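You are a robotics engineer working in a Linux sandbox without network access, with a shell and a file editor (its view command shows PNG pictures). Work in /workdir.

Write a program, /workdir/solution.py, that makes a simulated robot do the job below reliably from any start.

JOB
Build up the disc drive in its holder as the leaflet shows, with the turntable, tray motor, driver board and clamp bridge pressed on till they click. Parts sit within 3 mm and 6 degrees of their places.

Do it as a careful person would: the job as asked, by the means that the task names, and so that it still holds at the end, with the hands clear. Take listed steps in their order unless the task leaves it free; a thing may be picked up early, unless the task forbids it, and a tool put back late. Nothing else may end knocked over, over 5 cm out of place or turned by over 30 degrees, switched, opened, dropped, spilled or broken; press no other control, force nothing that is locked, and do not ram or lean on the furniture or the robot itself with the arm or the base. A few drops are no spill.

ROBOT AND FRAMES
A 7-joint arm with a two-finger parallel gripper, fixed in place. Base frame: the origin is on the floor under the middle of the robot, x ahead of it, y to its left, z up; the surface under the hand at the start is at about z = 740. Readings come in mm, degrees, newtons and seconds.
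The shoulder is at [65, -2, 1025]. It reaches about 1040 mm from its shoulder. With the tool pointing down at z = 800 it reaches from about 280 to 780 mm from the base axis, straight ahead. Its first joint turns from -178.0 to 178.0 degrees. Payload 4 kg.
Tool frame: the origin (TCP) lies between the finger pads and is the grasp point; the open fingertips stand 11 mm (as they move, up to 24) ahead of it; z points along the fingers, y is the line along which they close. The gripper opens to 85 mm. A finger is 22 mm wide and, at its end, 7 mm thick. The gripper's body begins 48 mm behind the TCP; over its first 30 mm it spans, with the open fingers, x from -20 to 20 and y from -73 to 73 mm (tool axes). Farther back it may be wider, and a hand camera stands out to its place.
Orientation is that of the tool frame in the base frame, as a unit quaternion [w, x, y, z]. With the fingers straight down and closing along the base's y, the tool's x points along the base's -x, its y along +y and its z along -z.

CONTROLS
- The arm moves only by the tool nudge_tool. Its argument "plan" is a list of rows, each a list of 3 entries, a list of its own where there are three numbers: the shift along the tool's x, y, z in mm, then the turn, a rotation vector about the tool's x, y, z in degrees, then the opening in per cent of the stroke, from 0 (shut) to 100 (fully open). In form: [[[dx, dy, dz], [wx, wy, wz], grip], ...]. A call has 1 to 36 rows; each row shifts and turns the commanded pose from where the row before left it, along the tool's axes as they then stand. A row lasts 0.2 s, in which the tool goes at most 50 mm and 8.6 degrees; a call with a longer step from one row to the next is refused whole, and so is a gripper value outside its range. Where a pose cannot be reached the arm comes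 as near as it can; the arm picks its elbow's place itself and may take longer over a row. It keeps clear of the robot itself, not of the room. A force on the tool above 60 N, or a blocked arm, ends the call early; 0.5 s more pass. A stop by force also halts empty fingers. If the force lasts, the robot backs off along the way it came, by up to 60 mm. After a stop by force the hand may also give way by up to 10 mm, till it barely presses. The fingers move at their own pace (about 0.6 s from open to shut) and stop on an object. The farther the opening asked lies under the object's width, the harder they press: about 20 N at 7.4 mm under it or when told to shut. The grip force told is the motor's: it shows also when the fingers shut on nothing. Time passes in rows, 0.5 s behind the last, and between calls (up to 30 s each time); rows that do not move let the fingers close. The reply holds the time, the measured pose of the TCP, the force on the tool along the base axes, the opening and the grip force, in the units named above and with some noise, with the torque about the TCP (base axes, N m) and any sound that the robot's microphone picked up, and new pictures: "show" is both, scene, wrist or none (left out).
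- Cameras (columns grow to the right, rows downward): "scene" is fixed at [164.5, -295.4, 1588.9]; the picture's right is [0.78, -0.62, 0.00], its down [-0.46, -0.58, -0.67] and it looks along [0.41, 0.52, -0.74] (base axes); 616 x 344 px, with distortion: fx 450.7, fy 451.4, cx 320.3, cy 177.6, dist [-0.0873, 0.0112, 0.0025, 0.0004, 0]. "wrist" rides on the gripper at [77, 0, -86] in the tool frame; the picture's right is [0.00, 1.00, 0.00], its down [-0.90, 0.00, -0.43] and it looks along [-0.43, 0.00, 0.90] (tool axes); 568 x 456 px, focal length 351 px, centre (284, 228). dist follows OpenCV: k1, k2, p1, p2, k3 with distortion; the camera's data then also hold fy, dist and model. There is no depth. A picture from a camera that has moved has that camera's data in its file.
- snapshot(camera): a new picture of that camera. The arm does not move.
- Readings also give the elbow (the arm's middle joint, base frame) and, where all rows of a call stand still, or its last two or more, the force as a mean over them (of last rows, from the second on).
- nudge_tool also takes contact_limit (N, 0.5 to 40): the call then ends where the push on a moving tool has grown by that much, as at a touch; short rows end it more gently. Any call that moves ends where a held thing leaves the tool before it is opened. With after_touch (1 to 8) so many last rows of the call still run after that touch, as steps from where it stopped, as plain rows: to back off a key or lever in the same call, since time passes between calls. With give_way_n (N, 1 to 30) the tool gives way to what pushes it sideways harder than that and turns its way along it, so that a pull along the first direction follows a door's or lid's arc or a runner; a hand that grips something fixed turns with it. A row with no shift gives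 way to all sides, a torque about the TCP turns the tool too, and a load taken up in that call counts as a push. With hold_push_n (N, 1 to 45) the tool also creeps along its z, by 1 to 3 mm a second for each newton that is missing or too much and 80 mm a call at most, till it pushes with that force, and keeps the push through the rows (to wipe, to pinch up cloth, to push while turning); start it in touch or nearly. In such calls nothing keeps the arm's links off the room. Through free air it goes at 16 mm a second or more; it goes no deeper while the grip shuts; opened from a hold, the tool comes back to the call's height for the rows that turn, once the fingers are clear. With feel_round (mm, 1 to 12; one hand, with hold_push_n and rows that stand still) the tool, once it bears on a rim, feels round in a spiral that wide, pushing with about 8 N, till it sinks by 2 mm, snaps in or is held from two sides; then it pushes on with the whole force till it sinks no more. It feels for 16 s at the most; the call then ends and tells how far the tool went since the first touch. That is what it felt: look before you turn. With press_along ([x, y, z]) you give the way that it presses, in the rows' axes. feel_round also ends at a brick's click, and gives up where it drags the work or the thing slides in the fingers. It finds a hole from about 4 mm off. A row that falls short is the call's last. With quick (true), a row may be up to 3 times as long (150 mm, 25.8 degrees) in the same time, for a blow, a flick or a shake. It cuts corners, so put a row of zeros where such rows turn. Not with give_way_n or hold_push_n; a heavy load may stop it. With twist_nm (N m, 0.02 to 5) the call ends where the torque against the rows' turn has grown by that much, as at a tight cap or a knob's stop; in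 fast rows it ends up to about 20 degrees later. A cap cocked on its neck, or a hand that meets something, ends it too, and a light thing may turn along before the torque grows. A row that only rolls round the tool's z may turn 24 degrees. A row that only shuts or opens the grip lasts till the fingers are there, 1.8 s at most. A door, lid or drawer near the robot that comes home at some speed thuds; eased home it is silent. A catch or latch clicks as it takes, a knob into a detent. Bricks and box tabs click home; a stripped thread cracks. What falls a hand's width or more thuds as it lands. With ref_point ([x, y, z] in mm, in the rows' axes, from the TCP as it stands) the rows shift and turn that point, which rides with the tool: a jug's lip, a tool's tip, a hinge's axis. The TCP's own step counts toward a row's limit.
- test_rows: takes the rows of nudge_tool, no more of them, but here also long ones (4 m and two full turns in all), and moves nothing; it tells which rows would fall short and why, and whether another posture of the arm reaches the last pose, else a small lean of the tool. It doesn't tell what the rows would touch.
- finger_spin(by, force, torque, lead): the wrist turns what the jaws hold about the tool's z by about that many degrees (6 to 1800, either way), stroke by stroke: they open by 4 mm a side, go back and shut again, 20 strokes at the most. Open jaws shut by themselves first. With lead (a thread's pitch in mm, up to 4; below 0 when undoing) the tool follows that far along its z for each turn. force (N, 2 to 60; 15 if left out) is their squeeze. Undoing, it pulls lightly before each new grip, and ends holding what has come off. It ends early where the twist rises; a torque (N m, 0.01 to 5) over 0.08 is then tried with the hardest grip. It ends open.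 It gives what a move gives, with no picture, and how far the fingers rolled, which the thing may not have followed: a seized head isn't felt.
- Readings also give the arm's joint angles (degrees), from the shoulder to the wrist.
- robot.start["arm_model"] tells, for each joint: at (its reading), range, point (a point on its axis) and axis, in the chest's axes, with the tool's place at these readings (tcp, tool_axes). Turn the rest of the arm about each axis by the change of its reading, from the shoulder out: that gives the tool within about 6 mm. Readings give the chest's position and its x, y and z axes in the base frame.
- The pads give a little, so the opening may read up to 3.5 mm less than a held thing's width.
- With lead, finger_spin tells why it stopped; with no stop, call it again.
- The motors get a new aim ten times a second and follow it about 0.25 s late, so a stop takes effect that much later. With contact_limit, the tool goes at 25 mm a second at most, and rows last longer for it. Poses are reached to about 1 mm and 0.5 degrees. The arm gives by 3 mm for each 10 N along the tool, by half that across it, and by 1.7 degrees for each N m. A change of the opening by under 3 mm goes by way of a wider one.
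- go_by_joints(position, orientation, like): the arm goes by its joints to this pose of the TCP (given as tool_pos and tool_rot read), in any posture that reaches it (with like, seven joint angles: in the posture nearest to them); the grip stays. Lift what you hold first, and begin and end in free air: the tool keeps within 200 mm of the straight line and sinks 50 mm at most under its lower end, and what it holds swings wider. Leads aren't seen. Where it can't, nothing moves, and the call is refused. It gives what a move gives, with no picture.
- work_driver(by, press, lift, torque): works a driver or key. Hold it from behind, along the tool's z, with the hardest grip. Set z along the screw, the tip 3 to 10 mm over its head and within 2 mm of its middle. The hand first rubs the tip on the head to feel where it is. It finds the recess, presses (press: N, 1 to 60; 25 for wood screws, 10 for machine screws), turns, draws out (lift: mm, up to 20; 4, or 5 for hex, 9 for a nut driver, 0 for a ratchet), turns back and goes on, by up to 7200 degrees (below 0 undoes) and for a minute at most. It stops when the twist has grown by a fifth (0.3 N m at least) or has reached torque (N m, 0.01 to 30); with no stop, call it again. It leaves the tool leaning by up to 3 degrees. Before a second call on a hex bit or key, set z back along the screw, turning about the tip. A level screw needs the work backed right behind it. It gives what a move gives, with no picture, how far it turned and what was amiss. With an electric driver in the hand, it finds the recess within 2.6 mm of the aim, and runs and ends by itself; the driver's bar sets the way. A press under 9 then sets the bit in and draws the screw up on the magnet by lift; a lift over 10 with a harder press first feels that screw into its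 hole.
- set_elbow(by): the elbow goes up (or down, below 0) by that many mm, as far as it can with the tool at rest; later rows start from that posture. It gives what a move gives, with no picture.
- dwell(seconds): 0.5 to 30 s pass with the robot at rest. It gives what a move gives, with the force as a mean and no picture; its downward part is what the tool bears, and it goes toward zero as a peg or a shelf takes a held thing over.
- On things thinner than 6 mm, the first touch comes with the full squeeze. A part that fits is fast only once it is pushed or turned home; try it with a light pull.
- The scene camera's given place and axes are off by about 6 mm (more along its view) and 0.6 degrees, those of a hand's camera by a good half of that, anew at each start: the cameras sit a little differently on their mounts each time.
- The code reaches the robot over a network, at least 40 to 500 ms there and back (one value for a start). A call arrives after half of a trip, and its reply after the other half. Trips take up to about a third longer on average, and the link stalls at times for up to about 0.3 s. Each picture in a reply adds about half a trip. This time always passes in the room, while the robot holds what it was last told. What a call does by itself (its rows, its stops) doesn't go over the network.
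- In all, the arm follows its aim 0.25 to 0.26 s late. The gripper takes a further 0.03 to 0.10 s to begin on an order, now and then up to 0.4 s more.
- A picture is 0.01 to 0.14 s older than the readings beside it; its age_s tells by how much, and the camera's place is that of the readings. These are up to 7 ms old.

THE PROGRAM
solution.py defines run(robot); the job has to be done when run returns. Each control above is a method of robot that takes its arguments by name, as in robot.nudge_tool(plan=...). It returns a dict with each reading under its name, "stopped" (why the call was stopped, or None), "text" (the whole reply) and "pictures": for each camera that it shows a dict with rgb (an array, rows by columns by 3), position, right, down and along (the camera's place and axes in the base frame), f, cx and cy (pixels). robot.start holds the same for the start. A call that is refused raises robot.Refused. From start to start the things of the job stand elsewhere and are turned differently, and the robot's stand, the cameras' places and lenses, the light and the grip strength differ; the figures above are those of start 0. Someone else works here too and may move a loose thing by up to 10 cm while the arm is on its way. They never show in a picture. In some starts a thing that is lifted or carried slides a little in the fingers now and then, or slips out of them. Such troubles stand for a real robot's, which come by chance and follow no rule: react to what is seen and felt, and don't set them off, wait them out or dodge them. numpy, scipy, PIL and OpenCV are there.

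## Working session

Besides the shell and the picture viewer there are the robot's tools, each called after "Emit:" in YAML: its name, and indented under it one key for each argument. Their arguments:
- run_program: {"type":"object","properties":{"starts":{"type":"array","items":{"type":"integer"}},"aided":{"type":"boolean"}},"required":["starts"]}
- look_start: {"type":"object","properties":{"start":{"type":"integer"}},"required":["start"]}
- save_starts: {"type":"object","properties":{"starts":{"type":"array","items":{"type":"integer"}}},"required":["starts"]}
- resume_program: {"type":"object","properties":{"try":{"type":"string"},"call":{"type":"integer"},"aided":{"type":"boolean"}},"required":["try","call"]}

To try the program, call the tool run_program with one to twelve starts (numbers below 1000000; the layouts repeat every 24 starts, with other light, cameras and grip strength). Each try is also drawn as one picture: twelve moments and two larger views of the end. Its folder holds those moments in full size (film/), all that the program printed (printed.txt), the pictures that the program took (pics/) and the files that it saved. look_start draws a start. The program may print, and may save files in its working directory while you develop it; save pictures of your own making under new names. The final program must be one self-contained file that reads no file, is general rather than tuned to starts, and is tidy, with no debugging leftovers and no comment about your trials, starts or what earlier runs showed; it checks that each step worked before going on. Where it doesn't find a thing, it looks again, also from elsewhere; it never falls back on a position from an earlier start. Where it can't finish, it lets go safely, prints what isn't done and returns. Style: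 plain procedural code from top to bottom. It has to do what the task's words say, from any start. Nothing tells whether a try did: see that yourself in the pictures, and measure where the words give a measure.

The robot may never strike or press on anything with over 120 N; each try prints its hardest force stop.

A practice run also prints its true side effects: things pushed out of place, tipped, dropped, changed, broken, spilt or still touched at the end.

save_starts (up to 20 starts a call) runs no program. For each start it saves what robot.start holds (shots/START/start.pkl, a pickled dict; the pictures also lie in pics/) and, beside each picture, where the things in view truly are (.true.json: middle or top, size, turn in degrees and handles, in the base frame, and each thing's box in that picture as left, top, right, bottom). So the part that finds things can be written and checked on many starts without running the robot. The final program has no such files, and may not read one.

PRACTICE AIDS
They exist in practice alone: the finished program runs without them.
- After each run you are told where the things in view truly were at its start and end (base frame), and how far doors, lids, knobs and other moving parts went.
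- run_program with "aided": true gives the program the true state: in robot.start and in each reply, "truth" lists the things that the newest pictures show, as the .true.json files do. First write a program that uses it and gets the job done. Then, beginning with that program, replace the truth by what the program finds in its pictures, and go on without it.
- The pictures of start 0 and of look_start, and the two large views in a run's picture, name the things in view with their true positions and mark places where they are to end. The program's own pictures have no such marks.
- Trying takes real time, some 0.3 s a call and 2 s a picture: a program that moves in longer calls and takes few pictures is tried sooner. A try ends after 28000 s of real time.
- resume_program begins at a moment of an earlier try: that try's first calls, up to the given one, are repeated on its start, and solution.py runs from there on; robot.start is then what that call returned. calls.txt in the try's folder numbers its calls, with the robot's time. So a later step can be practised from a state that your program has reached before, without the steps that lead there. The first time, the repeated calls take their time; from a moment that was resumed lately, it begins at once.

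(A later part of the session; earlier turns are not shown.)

```bash
cd /workdir && wc -l src/* && cat src/8_job*
```

```text
  183 src/1_geometry.py
  193 src/2_models.py
  204 src/3_fit.py
  434 src/4_find.py
  182 src/5_motion.py
  224 src/6_grip.py
  213 src/7_look.py
  358 src/8_job.py
 1991 total
# ---------------------------------------------------------------- handling the parts

def holds_part(grip):
    return max(grip.width - 5, 1.5) < state.reading['finger_gap'] < grip.width + 1.7


def check_held(grip):
    if not holds_part(grip):
        raise Mishap('the %s is not between the fingers' % grip.kind.name)


def let_go(spare=RELEASE_SPARE):
    """Opens the fingers a little and draws them up."""
    move(gap=state.reading['finger_gap'] + 2 * spare, rest=4)
    move(shifted(state.tool, UP * 30), shift=8, rest=1, picture=True)


def pad_axes(grip):
    """Axes between the pads: y is the closing line, and z points as nearly down as it can."""
    y = state.tool[:3, 1]
    x = unit(np.cross(UP, y))
    return pose(apply(state.tool, grip.at), np.c_[x, y, np.cross(x, y)])


def fit_in_hand(grip, T, view, sideways):
    """Fits the held part to a view; it may be off by `sideways` along the pads, and by little else."""
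    slack = (sideways, 0.3, 0.05, 0.3 + abs(grip.roll), 0.3, 0.5)
    fitted = fit(grip.kind.model, T, [view], (4, 3, 2, 1.5), slack, pad_axes(grip))
    keep('hand', grip=inv(state.tool) @ fitted, kind=grip.kind.name)
    say('in hand', state.reading['finger_gap'], edge_support(grip.kind.model, fitted, view)[0], (inv(pad_axes(grip)) @ fitted @ inv(state.tool @ grip.in_hand) @ pad_axes(grip))[:3, 3])
    grip.in_hand = inv(state.tool) @ fitted


def allow_for_slide(grip):
    """Looks whether the held part has slid down in the fingers, and by how much. It must not have turned as well."""
    thing, view, T = grip.kind, take_view(True), state.tool @ grip.in_hand
    along, across, down = pad_axes(grip)[:3, :3].T

    def likeness(T):
        return edge_support(thing.model, T, view)[0] * (colour_match(thing, T, view, ()) + 0.1)

    slides = [shifted(T, slide * down) for slide in np.arange(-1, 8.1, 0.5)]
    slid = max(slides, key=likeness)
    if not grip.flat and likeness(slid) > 1.25 * max(map(likeness, slides[:5])):
        turns = [shifted(turned(thing, S, rot(*angle * across)), aside * along)
                 for S, angle, aside in product(slides[2::4], range(-40, 41, 10), np.arange(-3, 3.1, 1.5))]
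        askew = max(turns, key=likeness)
        askew = fit(thing.model, askew, [view], (3, 2, 1.5), (2, 0.3, 2, 0.3, 10, 0.5), pad_axes(grip))
        say('NOTE slid', (slid - T)[:3, 3] @ down, likeness(askew) / likeness(slid))
        if likeness(askew) > 1.25 * likeness(slid) and thing is not DRIVER_BOARD:
            grip.in_hand = inv(state.tool) @ askew
            raise Mishap('the %s has turned in the fingers' % thing.name)
        T = slid
    fit_in_hand(grip, T, view, 0.05)


def check_unmoved(part):
    """Raises a mishap, once for each place, if the last picture does not show a part where it was seen."""
    seen = agreement(part.kind, part.T, [take_view()], state.covers)
    say('before grip', seen)
    keep('before', kind=part.kind.name, T=part.T)
    if seen < 0.2 * part.score and not any(norm(middle_of(part) - point) < 2 for point in state.doubted):
        state.doubted.append(middle_of(part))
        raise Mishap('the %s is no longer where it was seen' % part.kind.name)


def way_back(part, grip):
    """The direction from which the hand comes to a part.

    At the deck, the pads have to pass between its blocks. Their very edges come in slantwise, into a corner.
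    """
    x, y, z = grip.start[:3, :3].T
    if grip.flat:
        return unit(-z - x * 0.5 * np.sign(grip.at[0]) * (abs(grip.at[0]) > 8))
    up = part.T[:3, 2] if grip.kind is DECK else UP
    return unit(up - y * (up @ y))


def pick(part, grip):
    """Grips a part and lifts it. The fingertips advance as they shut."""
    T, back = grip.start, way_back(part, grip)
    travel(shifted(T, back * 26), gap=grip.width + 2 * grip.spare, rest=2, picture=True)
    check_unmoved(part)
    state.failed_grips.append(T)
    move(shifted(T, back * 16), shift=10)
    settle(shifted(T, back * 16))
    advance = (fingertip(grip.width) - fingertip(state.gap)) * grip.flat
    touched = not move(shifted(T, -back * (4 / back[2] + advance) * grip.flat), shift=4, contact_limit=3)
    say('down', touched, state.tool[:3, 3] - T[:3, 3])
    if touched and grip.flat and state.tool[2, 3] < T[2, 3] + 3:
        press(4, 1)
    elif not touched and not grip.flat and state.tool[2, 3] > T[2, 3] + 0.7:
        move(shifted(state.tool, back * (T[2, 3] - state.tool[2, 3])), contact_limit=3)
    if (state.tool[:3, 3] - T[:3, 3]) @ back + advance > 2.2:
        move(shifted(state.tool, back * 25), shift=8)
        raise Mishap('the fingers met something on the way down')
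    move(shifted(state.tool, back * advance), gap=0, rest=4, picture=True)
    say('shut', state.reading['finger_gap'], state.reading['force'])
    check_held(grip)
    grip.in_hand[:3, 3] += [1, 0, 1] * apply(inv(state.tool), T[:3, 3])
    fit_in_hand(grip, state.tool @ grip.in_hand, take_view(True), 0.05 if grip.flat else 0.7)
    move(shifted(state.tool, UP * 30), shift=6)
    check_held(grip)
    state.failed_grips.pop()


def carry(grip, over):
    """Takes the held part to over where it is to end: low and slowly, so that it does not tumble if it slips."""
    goal = shifted(grip.end @ inv(grip.in_hand), UP * over)
    points = np.vstack([apply(grip.in_hand, grip.kind.model.points), hand_points(grip.width, grip.width)])
    hanging = max(-(points @ T[2, :3]).min() for T in (state.tool, goal))
    travel(goal, CARRY_CLEARANCE + hanging, shift=20, rest=1, picture=True)
    check_held(grip)
    allow_for_slide(grip)


def set_down(grip):
    """Sets the held part down outside the drive and lets go."""
    carry(grip, 18)
    T = grip.end @ inv(grip.in_hand)
    move(shifted(T, -UP * 4), shift=3, contact_limit=3)
    say('aside', state.tool[:3, 3] - T[:3, 3])
    let_go(6)


def give_up_hold():
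    """Lowers whatever is still held until it rests, and lets go."""
    if state.gap == 0 and state.reading['finger_gap'] > 1.5:
        move(shifted(state.tool, UP * (state.table_z - state.tool[2, 3])), shift=5, contact_limit=3)
    let_go()


def drag(plan):
    """Draws a part along under the shut fingertips."""
    travel(shifted(plan.start, UP * 25), gap=0, rest=3)
    move(shifted(plan.start, UP * 10), shift=6)
    settle(shifted(plan.start, UP * 10))
    if not move(shifted(plan.start, -UP * 4), shift=3, contact_limit=3) and state.tool[2, 3] < plan.start[2, 3] + 3:
        press(4, 1)
        move(shifted(state.tool, plan.way), shift=4, contact_limit=10)
    say('dragged', (state.tool - plan.start)[:3, 3], plan.way, state.reading['force'])
    move(shifted(state.tool, UP * 30), shift=6)
    state.failed_grips.append(plan.start)


def clicked():
    """Whether the last sound was that of a catch taking."""
    return state.sounds[-1:] == ['snap']


def near_enough(step):
    """How far over its seat a part may seem to be when it has found its way in."""
    return 1.7 if step.kind is ROD else 2.7


def insert(step, grip):
    """Lowers the held part into its seat, feeling for the way in; gives how far it stays over the seat."""
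    T = grip.end @ inv(grip.in_hand)
    move(shifted(T, UP * (step.entry + 2)), shift=5)
    settle(shifted(T, UP * (step.entry + 2)))
    state.sounds.append('start')
    move(shifted(T, -UP * 3), shift=3, contact_limit=4)
    say('lowered', state.tool[:3, 3] - T[:3, 3], state.reading['force'])
    for force, enough, options in ((6, 1.2, {}), (8, near_enough(step), {'feel_round': 3})):
        check_held(grip)
        if clicked() or state.tool[2, 3] - T[2, 3] < (2.5 if step.clicks else enough):
            break
        press(force, 2, **options)
        say('pushed', force, state.tool[:3, 3] - T[:3, 3], state.reading['force'])
    if norm(state.reading['force']) > 7:
        press(3, 2)
    return 0.0 if clicked() else state.tool[2, 3] - T[2, 3]


def build_in(step, grip):
    """Carries the held part to its seat, puts it in and lets go; gives how far it stayed over the seat.

    After a miss it tries anew. A part that is stuck on its pin is not pulled: the frame would come with it.
    Nothing guides the sled along its rods, so its place is trimmed before it is let go.
    """
    for _ in range(3):
        carry(grip, step.entry + 14)
        left = insert(step, grip)
        centred = norm((state.tool @ grip.in_hand - grip.end)[:2, 3]) < 2.8
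        if left < near_enough(step) or left < step.entry - 4 and centred:
            if step.kind is SLED:
                settle(shifted(grip.end @ inv(grip.in_hand), UP * (left + 0.5)))
                say('trimmed', (state.tool @ grip.in_hand - grip.end)[:3, 3])
            let_go()
            return left
        move(shifted(state.tool, UP * (step.entry + 6)), shift=4)
    raise Mishap('the %s would not go in' % step.kind.name)


def press_home(step, left=0.0):
    """Presses on a part with the fingertips, harder each time, until it clicks or is down. They straddle a pin."""
    seat, gap = seat_of(step), 6 * (step.entry > 12)
    top = np.r_[apply(seat, step.kind.holds[0].at)[:2], apply(seat, step.kind.model.corners)[:, 2].max()]
    turns = [tool_turn(heading(state.frame.T[:3, 0]) + psi, pitch) for psi in (0, 180, 90, 270) for pitch in (0, 8, 16)]
    obstacles = widened(state.ground.heights)
    T = min((pose(top + UP - R[:, 2] * fingertip(gap), R) for R in turns),
            key=lambda T: stance_cost(T, obstacles, gap, 0, np.inf) + 5 * norm(T[:2, 2]))
    travel(shifted(T, UP * (left + 20)), gap=gap, rest=3)
    move(shifted(T, UP * (left + 6)), shift=5)
    settle(shifted(T, UP * (left + 6)))
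    state.sounds.append('start')
    for force in (5, 10, 20):
        move(shifted(T, -UP * 18), shift=2, contact_limit=force)
        say('pressed', force, state.tool[:3, 3] - T[:3, 3])
        if clicked() if step.clicks else state.tool[2, 3] < T[2, 3]:
            break
    move(shifted(T, UP * 30), shift=6, rest=1, picture=True)


def is_in_seat(step, T):
    """Whether a part in this pose sits well within what the job allows."""
    thing, seat = step.kind, seat_of(step)
    off = apply(T, thing.model.middle) - apply(seat, thing.model.middle)
    turns = range(0, 360, 2) if thing.turns is ROUND else thing.turns
    aligned = any(is_near(A @ pose(R=rot(z=turn)), seat, np.inf, 5) for A in both_ways(thing, T) for turn in turns)
    return aligned and norm(off * [1, 1, 0.7]) < (2.0 if thing is SLED else 2.5)


def rod_ends_show(seat, views):
    """Whether a bright rod's end shows in each of the two black blocks of a seat."""
    across = np.arange(-4.5, 4.6, 0.5)
    for end in ((2, 3, 4), (56, 57, 58)):
        points = apply(seat, [[(x, 0, z) for z in end] for x in across]) + 1.8 * UP
        lights = [shades(sample(image_of(view), project(view, points)))[..., 2].mean(1) for view in views]
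        if all(light[7:12].max() - max(light[:5].min(), light[-5:].min()) < 0.7 for light in lights):
            return False
    return True


def looks_seated(step):
    """Looks at the part just let go from two sides, and says whether it lies in its seat."""
    thing, seat = step.kind, seat_of(step)
    middle, views = apply(seat, thing.model.middle), [take_view()]
    keep('released', kind=thing.name, T=seat)
    psi = split_turn(state.tool)[0]
    poses = [camera_at(middle, 170, psi + side, pitch) for pitch in (8, 20, -8) for side in (70, -70)]
    views.append(view_from(min(poses, key=lambda T: (grazes(T), not reachable(T), abs(last_joint(T)) > 100))))
    keep('seat', kind=thing.name, T=seat)
    if thing is ROD:
        say('seated', rod_ends_show(seat, views))
        return rod_ends_show(seat, views)
    T = fit_near(thing, seat, views)
    support = np.mean([edge_support(thing.model, T, view, state.covers)[0] for view in views])
    say('seated', support, agreement(thing, T, views, state.covers), (apply(T, thing.model.middle) - middle) @ state.frame.T[:3, :3], rotvec(T[:3, :3] @ seat[:3, :3].T))
    return support > 0.4 and is_in_seat(step, T)


def make_sure(step, left):
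    """Checks a part that has been put in, and presses it home if it stands high or has not clicked."""
    seated = looks_seated(step)
    if (step.clicks and not clicked()) if seated else left > 1.7:
        press_home(step, left)
        seated = looks_seated(step)
    if not seated:
        raise Mishap('the %s is not seen in its seat' % step.kind.name)
    if step.clicks and not clicked():
        raise Mishap('the %s did not click' % step.kind.name)


def recover(part, grip):
    """After a mishap: puts down whatever is still held. Gives the point near which the part should be."""
    if grip and state.gap == 0:
        move(rest=3)
        if holds_part(grip):
            spot = end_aside(grip.kind, grip.width, inv(grip.in_hand), widened(state.ground.heights))[1]
            grip.end = part.T if spot is None or grip.kind is DRIVER_BOARD else spot
            with suppress(Mishap):
                set_down(grip)
    point = np.r_[apply(state.tool, UP * fingertip(state.gap))[:2], state.table_z + 8]
    give_up_hold()
    return point


def install(step):
    """Does one step of the leaflet, and goes at it anew after a mishap."""
    hint, state.failed_grips, state.doubted, state.mishaps = None, [], [], 0
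    state.frame_views = view_frame() if step.kind in ON_DECK else []
    if state.frame_views:
        measure_deck(state.frame_views)
    for _ in range(12):
        part = grip = None
        try:
            if step.kind is ROD and state.mishaps and in_frame(hint[:2]) and looks_seated(step):
                return
            straighten_arm()
            part = locate(step.kind, hint)
            if not step.clicks and is_in_seat(step, part.T):
                return
            grip = choose_grip(step.kind, part, seat_of(step))
            if grip is None:
                raise Trouble('the %s cannot be reached' % step.kind.name)
            freeing = plan_drag(part) if grip.cost > CRAMPED else None
            if freeing and freeing.cost < grip.cost - CRAMPED / 2:
                say('NOTE drag', step.kind.name, middle_of(part), grip.cost, freeing.cost)
                drag(freeing)
                hint = middle_of(part) + freeing.way * 0.7
                continue
            say(step.kind.name, part.score, middle_of(part), 'tilt', tilt_of(part.kind, part.T), 'cost', grip.cost, grip.to_seat, grip.width, grip.spare, grip.roll, split_turn(grip.start), split_turn(grip.end @ inv(grip.in_hand)))
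            straighten_arm()
            pick(part, grip)
            if not grip.to_seat:
                set_down(grip)
                hint = state.free_spot
                continue
            return make_sure(step, build_in(step, grip))
        except Mishap as mishap:
            say('MISHAP', mishap)
            print('Trying again:', mishap)
            state.mishaps += 1
            hint = recover(part, grip)
    raise Trouble('the %s could not be put in' % step.kind.name)


def secure_catches(done):
    """Presses once more on the parts that have clicked in before and can still be got at."""
    covered = any(step.kind is BRIDGE for step in done)
    for step in done[:-1]:
        if step.clicks and not (covered and step.kind is TURNTABLE):
            press_home(step)


def begin(robot):
    state.robot, state.gap, state.table_z, state.deck_shift = robot, STROKE, 740.0, np.zeros(3)
    state.sounds, state.placed, state.offsets, state.leaflet = [], [], [], []
    note(robot.start)
    map_table()
    say('frame', state.frame.T[:3, 3], heading(state.frame.T[:3, 0]), len(state.boards), 'spot', state.free_spot)


def steps_left():
    return STEPS[len(state.placed):]


def run(robot):
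    try:
        begin(robot)
        for step in steps_left():
            state.sounds = []
            install(step)
            state.placed.append(Record(kind=step.kind, T=seat_of(step)))
            state.covers.append(state.placed[-1])
            add_to_ground(state.placed[-1])
            if state.sounds.count('snap') - state.sounds.count('pop') < step.clicks:
                secure_catches(STEPS[:len(state.placed)])
        print('The drive is built up.')
    except (Trouble, Mishap, robot.Refused) as trouble:
        say('TROUBLE', trouble)
        print('Stopped, because %s. Not built in: %s.'
              % (trouble, ', '.join(step.kind.name for step in steps_left()) or 'nothing'))
    give_up_hold()
    move(at_travel_height(state.tool))
```

```bash
cd /workdir && cat src/7_look* src/6_grip*
```

```text
# ---------------------------------------------------------------- looking round

FRAME_VIEWS = ((0, 25, 230), (0, 0, 200), (-90, 0, 200), (-90, 30, 200), (90, 30, 200), (90, 0, 200))
CLOSE_VIEWS = ((-25, -55), (45, 0), (-25, 55))
LEVELS, CLOSE_LEVELS = (0, 8, 18), (0, 8, 19, 31, 46)
ON_DECK = (ROD, SLED, TURNTABLE)
SURE, LIKELY, POSSIBLE = 0.38, 0.25, 0.1


def survey_poses(shift):
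    """Poses from which the hand camera sees the whole table, row by row."""
    points = [(x - shift, y - shift, state.table_z) for row, x in enumerate((400, 530, 660, 780))
              for y in (-180, -25, 130, 285, 440)[::(-1) ** row]]
    return [T for T in (camera_over(np.array(point), 320) for point in points) if T is not None]


def survey(shift):
    views = []
    for T in survey_poses(shift):
        straighten_arm()
        views.append(view_from(T))
    return views


def measure_frame(views):
    """Finds the frame, looks at it from all sides, and fits both it and the camera's mount."""
    frame = find_fixture(FRAME, views, TABLE_LOW, TABLE_HIGH)
    if frame.score < 0.01:
        return None
    middle = frame.T[:3, 3]
    poses = [camera_at(middle, height, heading(middle - SHOULDER) + psi, pitch) for psi, pitch, height in FRAME_VIEWS]
    close = [view_from(T) for T in poses if reachable(T)]
    straighten_arm()
    points = apply(frame.T, FRAME.model.points)
    views = close + [view for view in views if is_clear(view, project(view, points)).mean() > 0.5]
    slack = (20, 20, 20, 0.02, 0.02, 20)
    T = fit(FRAME.model, frame.T, views, (24, 16, 10, 4, 3), slack, calibrate=True)
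    frame.T = fit(FRAME.model, right_way_round(FRAME, T, close), views, (10, 4, 3, 3, 2, 2), slack, calibrate=True)
    if abs(frame.T[2, 3] - state.table_z - 8) < 1.5:
        frame.T[2, 3], slack = state.table_z + 8, (20, 20, 0.001, 0.001, 0.001, 20)
    frame.T = fit(FRAME.model, frame.T, views, (2, 2, 1.5, 1.5), slack, calibrate=True)
    support = np.mean([edge_support(FRAME.model, frame.T, view)[0] for view in close])
    return frame if support > 0.55 else None


def find_walls():
    """The cells of the height map that lie beyond the table, as far as it was seen: there may be a wall."""
    grid = make_grid(TABLE_LOW - 100, TABLE_HIGH + 150, 4.0)
    bare = np.uint8(colour_on_grid(state.survey, 'table', grid, state.table_z) > 0.5)
    bare = cv2.morphologyEx(bare, cv2.MORPH_OPEN, np.ones((4, 4)))
    corners = np.vstack([grid.xy[bare > 0], [(0, -500), (0, 500)]]) - state.ground.low
    room = cv2.fillConvexPoly(np.zeros(state.ground.heights.shape, np.uint8), cv2.convexHull(np.int32(corners)), 1)
    return cv2.dilate(room, np.ones((41, 41))) == 0


def find_free_spot():
    """A point of the bare table within easy reach, with as much room round it as there is."""
    grid = make_grid(TABLE_LOW, TABLE_HIGH, 4.0)
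    bare = np.uint8(colour_on_grid(state.survey, 'table', grid, state.table_z) > 0.5)
    room = grid.cell * cv2.distanceTransform(np.pad(bare, 1), cv2.DIST_L2, 5)[1:-1, 1:-1]
    off_best_reach = np.maximum(abs(norm(grid.xy - SHOULDER[:2], axis=2) - 430) - 50, 0)
    merit = np.minimum(room, 90) - 0.5 * off_best_reach - 0.02 * abs(grid.xy[..., 1] - state.frame.T[1, 3])
    return np.r_[grid.xy[np.unravel_index(merit.argmax(), merit.shape)], state.table_z]


def forget(thing):
    """Blanks a thing out of the survey."""
    for view in state.survey:
        blank_out(view, thing)


def map_ground():
    """Makes the height map from the survey: walls, leaflet, boards, and the frame with what is built in."""
    ground = state.ground = bare_ground()
    state.leaflet = find_leaflet(state.survey, TABLE_LOW, TABLE_HIGH + 70)
    ground.heights = ground.heights + np.float32(1000) * find_walls()
    for leaflet in state.leaflet:
        add_to_ground(leaflet)
        forget(leaflet)
    ground.tall = cv2.dilate(ground.heights, np.ones((21, 21)))
    state.boards = []
    for thing in (GREY_BOARD, DARK_BOARD):
        board = find_fixture(thing, state.survey, TABLE_LOW, TABLE_HIGH, [state.frame] + state.boards)
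        if board.score > 0.15:
            state.boards.append(board)
    for thing in [state.frame] + state.boards + state.placed:
        add_to_ground(thing)
    state.covers = [state.frame] + [board for board in state.boards if board.kind is GREY_BOARD] + state.placed
    state.free_spot = find_free_spot()


def map_table():
    """Finds the frame and all that stands round it."""
    state.ground = bare_ground()
    move_by_joints(survey_poses(0)[0])
    for shift in (0, 40):
        state.mount, state.hand_margin = np.eye(4), 12
        state.survey = survey(shift)
        state.table_shade = table_shade(state.survey)
        state.frame = measure_frame(state.survey)
        if state.frame:
            state.table_z, state.hand_margin = state.frame.T[2, 3] - 8, 4
            return map_ground()
    raise Trouble('the drive frame was not found')


def seat_of(step):
    return shifted(state.frame.T @ step.seat, state.deck_shift * (step.kind in ON_DECK))


def fit_near(thing, T, views):
    """The pose that the views give for a part that is within a few mm of T and about level."""
    covers = [other for other in state.covers if not (other.kind is thing and is_near(other.T, T, 3, 3))]
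    T = best_shift(thing, T, views, (3.5, 3.5, 2), covers)[1]
    return fit(thing.model, T, views, (3, 2, 2, 1.5), (2, 2, 2, 1, 1, 2), covers=covers)


def measure_deck(views):
    """The deck has some play on its posts. Finds how far it stands off its seat."""
    seat = next(part.T for part in state.placed if part.kind is DECK)
    state.deck_shift = np.clip((fit_near(DECK, seat, views) - seat)[:3, 3], -1.2, 1.2) * [1, 1, 0]
    say('deck', state.deck_shift)


def loose_parts(thing, views, low, high, levels, count):
    """Possible parts of one kind, the best first; not those built in. If in doubt, also ones that have fallen over."""
    taken = [middle_of(part) for part in state.placed]
    found = find_parts(thing, views, low, high, levels, count * 3 if thing is ROD else count, taken)
    if state.mishaps or not found or found[0].score < SURE:
        for other in FALLEN:
            found += find_parts(other, views, low, high, levels, count, taken) if other.name == thing.name else []
    return sorted(found, key=lambda part: -part.score)


def views_round(point, height):
    """Three views of a point from close by."""
    poses = [camera_over(point, height, aside) for aside in CLOSE_VIEWS]
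    return [view_from(T) for T in poses if T is not None]


def refined(part, views):
    """A part that has been found, fitted as well as the views allow."""
    part = part if part.score > CONVINCING else polish(part, views)
    part.T, part.views = not_sunk(part.kind, part.T), views
    return part


def look_closely(thing, point):
    """Looks for a part at and round a point from close by; gives the likeliest with its views, or None."""
    for _ in range(3):
        views = views_round(point, 230 if thing.step >= 2 else 200)
        for view, other in product(views, state.leaflet + [part for part in state.placed if part.kind is thing]):
            blank_out(view, other)
        found = loose_parts(thing, views, point[:2] - 130, point[:2] + 130, CLOSE_LEVELS, 3) if views else []
        part = max(found, key=lambda part: part.score + 0.1 * (norm(middle_of(part) - point) < 20), default=None)
        if part is None or part.score < POSSIBLE:
            return None
        if norm((middle_of(part) - point)[:2]) < 40:
            return refined(part, views)
        point = middle_of(part)
    return None


def view_frame():
    middle = state.frame.T[:3, 3]
    return views_round(middle + 20 * unit(middle * [1, 1, 0]), 250)


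def look_in_frame(thing):
    """Looks for a part that has fallen into the frame, by what has changed there since the step began."""
    views, middle, changes = view_frame(), state.frame.T[:2, 3], []
    for view, before in zip(views, state.frame_views):
        maps = dict.fromkeys(COLOURS, change_map(view, before, 10 if thing is ROD else 50))
        changes.append(Record(**{**vars(view), 'maps': maps, 'shows_change': True}))
    found = loose_parts(thing, changes, middle - 120, middle + 120, CLOSE_LEVELS, 3)
    if not found or found[0].score < POSSIBLE:
        return None
    part = refined(found[0], changes)
    part.views = views
    return part


def locate(thing, hint):
    """Finds a loose part: at the hint, by the survey, or on the boards; surveys anew if it is not there."""
    seen = [look_closely(thing, hint)] if hint is not None else []

    def best_score():
        return max((part.score for part in seen if part), default=0)

    if state.mishaps and state.frame_views and best_score() < SURE:
        seen.append(look_in_frame(thing))
    as_expected = best_score() > LIKELY and seen[0] and norm(middle_of(seen[0]) - hint) < 20
    enough = LIKELY if as_expected and state.mishaps % 4 < 3 else SURE
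    for shift in (None, 40, -20)[hint is not None:]:
        if best_score() > enough:
            break
        if shift is not None:
            state.survey = survey(shift)
            map_ground()
        for guess in loose_parts(thing, state.survey, TABLE_LOW, TABLE_HIGH, LEVELS, 4)[:3]:
            if guess.score > POSSIBLE and best_score() < SURE:
                seen.append(look_closely(thing, middle_of(guess)))
        for board in state.boards:
            if best_score() < LIKELY:
                seen.append(look_closely(thing, board.T[:3, 3]))
        enough = SURE if shift is None else LIKELY
    if best_score() < LIKELY:
        raise Trouble('no %s was found' % thing.name)
    part = max(filter(None, seen), key=lambda part: part.score)
    forget(part)
    return part


# ---------------------------------------------------------------- choosing a grip

COLLISION_COST, MARGIN_COSTS = 50.0, {0: 12.0, 1: 2.0, 2: 0.6, 3: 0.25, 6: 0.1}
PITCHES = (0, *(a * p for p in (8, 16, 25, 35, 45, 55, 65, 75, 85, 95, 105, 125, 145, 164, 179) for a in (1, -1)))
ROLLS = (0, 5, -5, 9, -9, 13, -13, 17, -17)
RELEASE_SPARE, SPARE_COSTS = 2.5, {6: 0, 3: 0.8, 1.6: 5}
CRAMPED, DRAG_LENGTH = 40.0, 25.0


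def widened(heights):
    """Layers of obstacles, as heights over the table: what is known to stand fast, then the given
    heights grown sideways by each of the margins."""
    layers = np.empty((*heights.shape, 1 + len(MARGIN_COSTS)), np.float16)
    layers[..., 0] = state.ground.heights - 1.5 - state.table_z
    for k, margin in enumerate(MARGIN_COSTS, 1):
        kernel = cv2.getStructuringElement(cv2.MORPH_ELLIPSE, (2 * margin + 1,) * 2)
        layers[..., k] = cv2.dilate(heights, kernel) - state.table_z
    return layers


def crowding(obstacles, points):
    """The cost of having points near or inside the obstacles."""
    inside = np.clip((on_grid(state.ground, obstacles, points) - (points[:, 2:] - state.table_z)) / 2, 0, 1)
    return np.sqrt(inside.sum(0)) @ [COLLISION_COST, *MARGIN_COSTS.values()]


def unknown_heights(part, views):
    """The height map, with all that the views show round a part and that is neither table nor board."""
    ground, middle = state.ground, apply(part.T, part.kind.model.middle)
    first = np.maximum(np.round(middle[:2] - 140 - ground.low).astype(int), 0)
    window = np.s_[first[1]:first[1] + 280, first[0]:first[0] + 280]
    grid = Record(low=ground.xy[window][0, 0], cell=ground.cell, xy=ground.xy[window])
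    floors = np.full(grid.xy.shape[:2], 'table')
    for fixture in state.boards:
        floors[from_above(fixture.kind.model, fixture.T, grid)[0] > 0] = fixture.kind.colour
    taken = np.zeros(floors.shape, bool)
    for floor, z in (('table', 3), ('grey', 11), ('black', 11)):
        strange, seen = np.ones(floors.shape), np.zeros(floors.shape)
        for view in views:
            clear = onto_grid(view, np.float32(without(view.clear, view, part, 3)), grid, state.table_z + z) > 0.99
            match = onto_grid(view, colour_map(view, floor), grid, state.table_z + z)
            strange, seen = np.where(clear, np.minimum(strange, 1 - match), strange), seen + clear
        level = ground.most[window] < state.table_z + z
        taken |= (floors == floor) & level & (strange > 0.7) & (seen > 0)
    taken = cv2.morphologyEx(np.uint8(taken), cv2.MORPH_OPEN, np.ones((2, 2)))
    wide = cv2.morphologyEx(taken, cv2.MORPH_CLOSE, np.ones((3, 3)))
    wide = cv2.morphologyEx(wide, cv2.MORPH_OPEN, np.ones((45, 45)))
    heights = ground.heights.copy()
    heights[window] = np.maximum(heights[window] + 20.0 * taken, (state.table_z + 60.0) * wide)
    return heights


def both_ways(thing, T):
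    """Poses that look the same as T, but for a turn about the thing's z."""
    if thing.turns is ROUND:
        level = unit(np.cross(UP, T[:3, 2])) if angle_between(T[:3, 2], UP) > 1 else T[:3, 1]
        T = T @ pose(R=rot(z=heading(level @ T[:3, :3]) - 90))
    return [T, T @ pose(2 * thing.model.middle, rot(y=180))][:2 if thing.reversible else 1]


def toward_corner(pitch):
    """How far off their middle pitched pads grip: they use their lower corners."""
    return np.clip(-0.2 * wrap(2 * pitch), -6, 6)


def tool_on(hold, depth, pitch, roll, aside, angle):
    """The tool's pose in the frame of the thing that it grips."""
    R = tool_turn(angle, hold.pitch + pitch, hold.roll + roll)
    depth -= (PAD_WIDTH / 2 - abs(toward_corner(pitch))) * abs(np.sin(np.radians(2 * pitch))) / 2
    return pose(hold.at - R @ [toward_corner(pitch) + aside, 0, fingertip(hold.width) - depth], R)


def manners(thing, seat):
    """All ways to set the pads on a thing, the best first: cost, number of the hold, depth, pitch, roll, aside.

    A thing that is held by its two ends cannot be seated.
    """
    rolls = ROLLS[:1 if thing.turns is ROUND else None if seat is None else 5 if thing is DRIVER_BOARD else 3]
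    found = []
    for number, hold in enumerate(thing.holds):
        if hold.roll and seat is not None:
            continue
        for (rank, depth), pitch, roll, aside in product(enumerate(hold.depths), PITCHES, rolls, hold.asides):
            too_shallow = rank > 1 and abs(pitch) > 30 and not hold.pitch
            if not too_shallow and not (hold.roll and pitch) and abs(toward_corner(pitch) + aside) <= max(hold.asides):
                cost = (0.01 if seat is None else 0.09) * abs(pitch) + 0.6 * abs(roll) + 0.4 * abs(aside)
                found.append((cost + 2.5 * number + 0.5 * rank, number, depth, pitch, roll, aside))
    return sorted(found)


@lru_cache(None)
def meets_own_part(name, number, *manner):
    """Whether the pads would strike other places of the thing that they are to grip."""
    thing = next(s.kind for s in STEPS if s.kind.name == name)
    hold = thing.holds[number]
    G = tool_on(hold, *manner)
    points = apply(G, pad_points(hold.width + 12, hold.width + 5) + [0, 0, 0.3])
    points = np.vstack([points, apply(G, [(x, y, fingertip(hold.width)) for x in (-11, 0, 11)
                                          for y in (-hold.width / 2 - 3, hold.width / 2 + 3)])])
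    return (cast(thing.model, points, -G[:3, 2]) < np.inf).any()


def stance_cost(T, obstacles, width, spare, limit):
    """The cost of having the tool here with `spare` between each pad and the thing; inf from the limit on."""
    lean = np.degrees(np.arccos(np.clip(-T[2, 2], -1, 1)))
    cost = 0.01 * lean + 6 * abs(T[2, 1]) + 0.002 * abs(wrap(heading(T[:3, 0]) - heading(T[:3, 3])))
    if lean < 60 and cost < limit and norm(wrist_of(T)) < REACH:
        cost += crowding(obstacles, apply(T, hand_points(width + 2 * spare, width)))
        if cost < limit and all(map(reachable, (T, shifted(T, UP * 35), at_travel_height(T)))):
            return cost
    return np.inf


def ends_at_seat(thing, hold, tools, seat, obstacles, limit):
    """For each way to have the tool on a thing: the cost of seating it, and its pose there."""
    ends = sorted(((stance_cost(T @ G, obstacles, hold.width, RELEASE_SPARE, limit), angle, T)
                   for T in both_ways(thing, seat) for angle, G in tools.items()), key=lambda end: end[0])
    best = {}
    for angle, G in tools.items():
        cost, other, T = next(end for end in ends if (end[1] - angle) % 360 in thing.turns)
        best[angle] = cost, T @ tools[other] @ inv(G)
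    return best


def tilt_of(thing, T):
    """How far a thing is tilted from the way it should rest."""
    tilt = angle_between(T[:3, 2], UP)
    return abs(90 - tilt) if thing is ROD else min(tilt, 180 - tilt) if thing.reversible else tilt


def tilt_cost(thing, tilt):
    """The cost of letting go of a tilted thing: small as long as it will fall onto its base."""
    points = thing.model.points
    base = points[points[:, 2] < 0.1, :2].max(0).min()
    steady = 20 if thing is ROD else heading((thing.model.middle[2], base))
    return np.interp(tilt, (0, steady - 15, steady - 2, steady + 2, 180), (0, 2, 5, 13, 26))


def end_aside(thing, width, G, obstacles):
    """The cost of setting a gripped thing down on the free spot, as level as can be, and its pose there."""
    best, hand = (np.inf, None), hand_points(width + 2 * RELEASE_SPARE, width)
    for pitch, turn in product(PITCHES[:13], (0, 80, -80)):
        tool = pose(R=tool_turn(heading(state.free_spot - SHOULDER) + turn, pitch))
        T = tool @ inv(G)
        cost = tilt_cost(thing, tilt_of(thing, T)) + 0.01 * abs(pitch) + 0.005 * abs(turn)
        if cost < best[0]:
            bottom = apply(T, thing.model.points)[:, 2].min()
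            drop = max(bottom + 0.5 - apply(tool, hand)[:, 2].min(), 0)
            T = shifted(T, state.free_spot - [*apply(T, thing.model.middle)[:2], bottom - drop])
            cost += 0.5 * drop + crowding(obstacles, apply(T @ G, hand))
            if cost < best[0] and reachable(T @ G) and reachable(at_travel_height(T @ G)):
                best = cost, T
    return best


def plan_grip(thing, place, obstacles, seat=None, limit=np.inf):
    """The cheapest way to grip a thing and bring it to a seat, or else to the free spot; None from the limit on."""
    best, fixed, starts = None, widened(state.ground.heights), both_ways(thing, place)
    for own, number, *manner in manners(thing, seat):
        if own >= limit:
            break
        hold = thing.holds[number]
        tools = {angle: tool_on(hold, *manner, angle) for angle in hold.angles
                 if not meets_own_part(thing.name, number, *manner, 0 if thing.turns is ROUND else angle)}
        if not any((T @ G)[2, 2] < -0.5 and norm(wrist_of(T @ G)) < REACH for T in starts for G in tools.values()):
            continue
        if seat is not None:
            ends = ends_at_seat(thing, hold, tools, seat, fixed, limit - own)
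        elif thing.turns is ROUND:
            cost, T = end_aside(thing, hold.width, tools[0], fixed)
            ends = {angle: (cost, T if T is None else T @ pose(R=rot(z=-angle))) for angle in tools}
        else:
            ends = {angle: end_aside(thing, hold.width, G, fixed) for angle, G in tools.items()}
        for (angle, G), T, (spare, extra) in product(tools.items(), starts, SPARE_COSTS.items()):
            failures = sum(is_near(T @ G, failed, 8, 25) for failed in state.failed_grips)
            cost = own + extra + ends[angle][0] + 4 * failures
            if cost < limit:
                cost += (1 + failures) * stance_cost(shifted(T @ G, UP * 0.8 * hold.flat), obstacles,
                                                     hold.width, spare, limit - cost)
            if cost < limit:
                limit = cost
                best = Record(cost=cost, kind=thing, width=hold.width, flat=hold.flat, spare=spare, roll=manner[2],
                              start=T @ G, in_hand=inv(G), at=apply(inv(G), hold.at), end=ends[angle][1],
                              to_seat=seat is not None)
    return best


def choose_grip(thing, part, seat):
    """A part goes straight to its seat if it can be gripped well for that; else it is first set down level."""
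    obstacles = widened(unknown_heights(part, part.views))
    direct = plan_grip(thing, part.T, obstacles, seat)
    if direct and thing is DRIVER_BOARD:
        return direct
    awkward = thing.step < 2 and thing is not ROD and tilt_of(thing, part.T) > 9
    direct_cost = direct.cost + 8 * awkward if direct else np.inf
    if direct_cost < 7:
        return direct
    level = levelled(thing, pose(state.free_spot, rot(z=heading(state.free_spot - SHOULDER)) @ thing.lying))
    later = plan_grip(thing, level, widened(state.ground.heights), seat)
    return plan_grip(thing, part.T, obstacles, limit=direct_cost - 3 - (later.cost if later else 0)) or direct


def plan_drag(part):
    """The cheapest way to set the shut fingertips on top of a part and draw it into the open."""
    obstacles, points = widened(unknown_heights(part, part.views)), apply(part.T, part.kind.model.points)
    top = points[points[:, 2] > points[:, 2].max() - 0.7].mean(0)

    def hand_cost(T):
        tried = sum(is_near(T, failed, 8, 25) for failed in state.failed_grips)
        return stance_cost(T, obstacles, 0, 0, np.inf) + 0.1 * norm(apply(T, UP * fingertip(0)) - top) + 8 * tried

    tools = [pose(top - R @ [x, y, fingertip(0)], R) for x, y in product((0, 8, -8), (0, 4, -4))
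             for R in (tool_turn(psi, pitch) for psi in range(0, 360, 20) for pitch in (0, 8, 16))]
    tools = sorted(tools, key=hand_cost)[:20]
    plans = []
    for angle in range(0, 360, 20):
        way = DRAG_LENGTH * rot(z=angle)[:, 0]
        rubbing = np.mean([crowding(obstacles, points[::4] + UP + t * way) for t in (0.3, 0.6, 1, 1.4)])
        for T in tools:
            passing = max(stance_cost(shifted(T, t * way), obstacles, 0, 0, np.inf) for t in (0.3, 0.6, 1))
            plans.append(Record(cost=hand_cost(T) + passing + rubbing, start=T, way=way))
    return min(plans, key=lambda plan: plan.cost)
```

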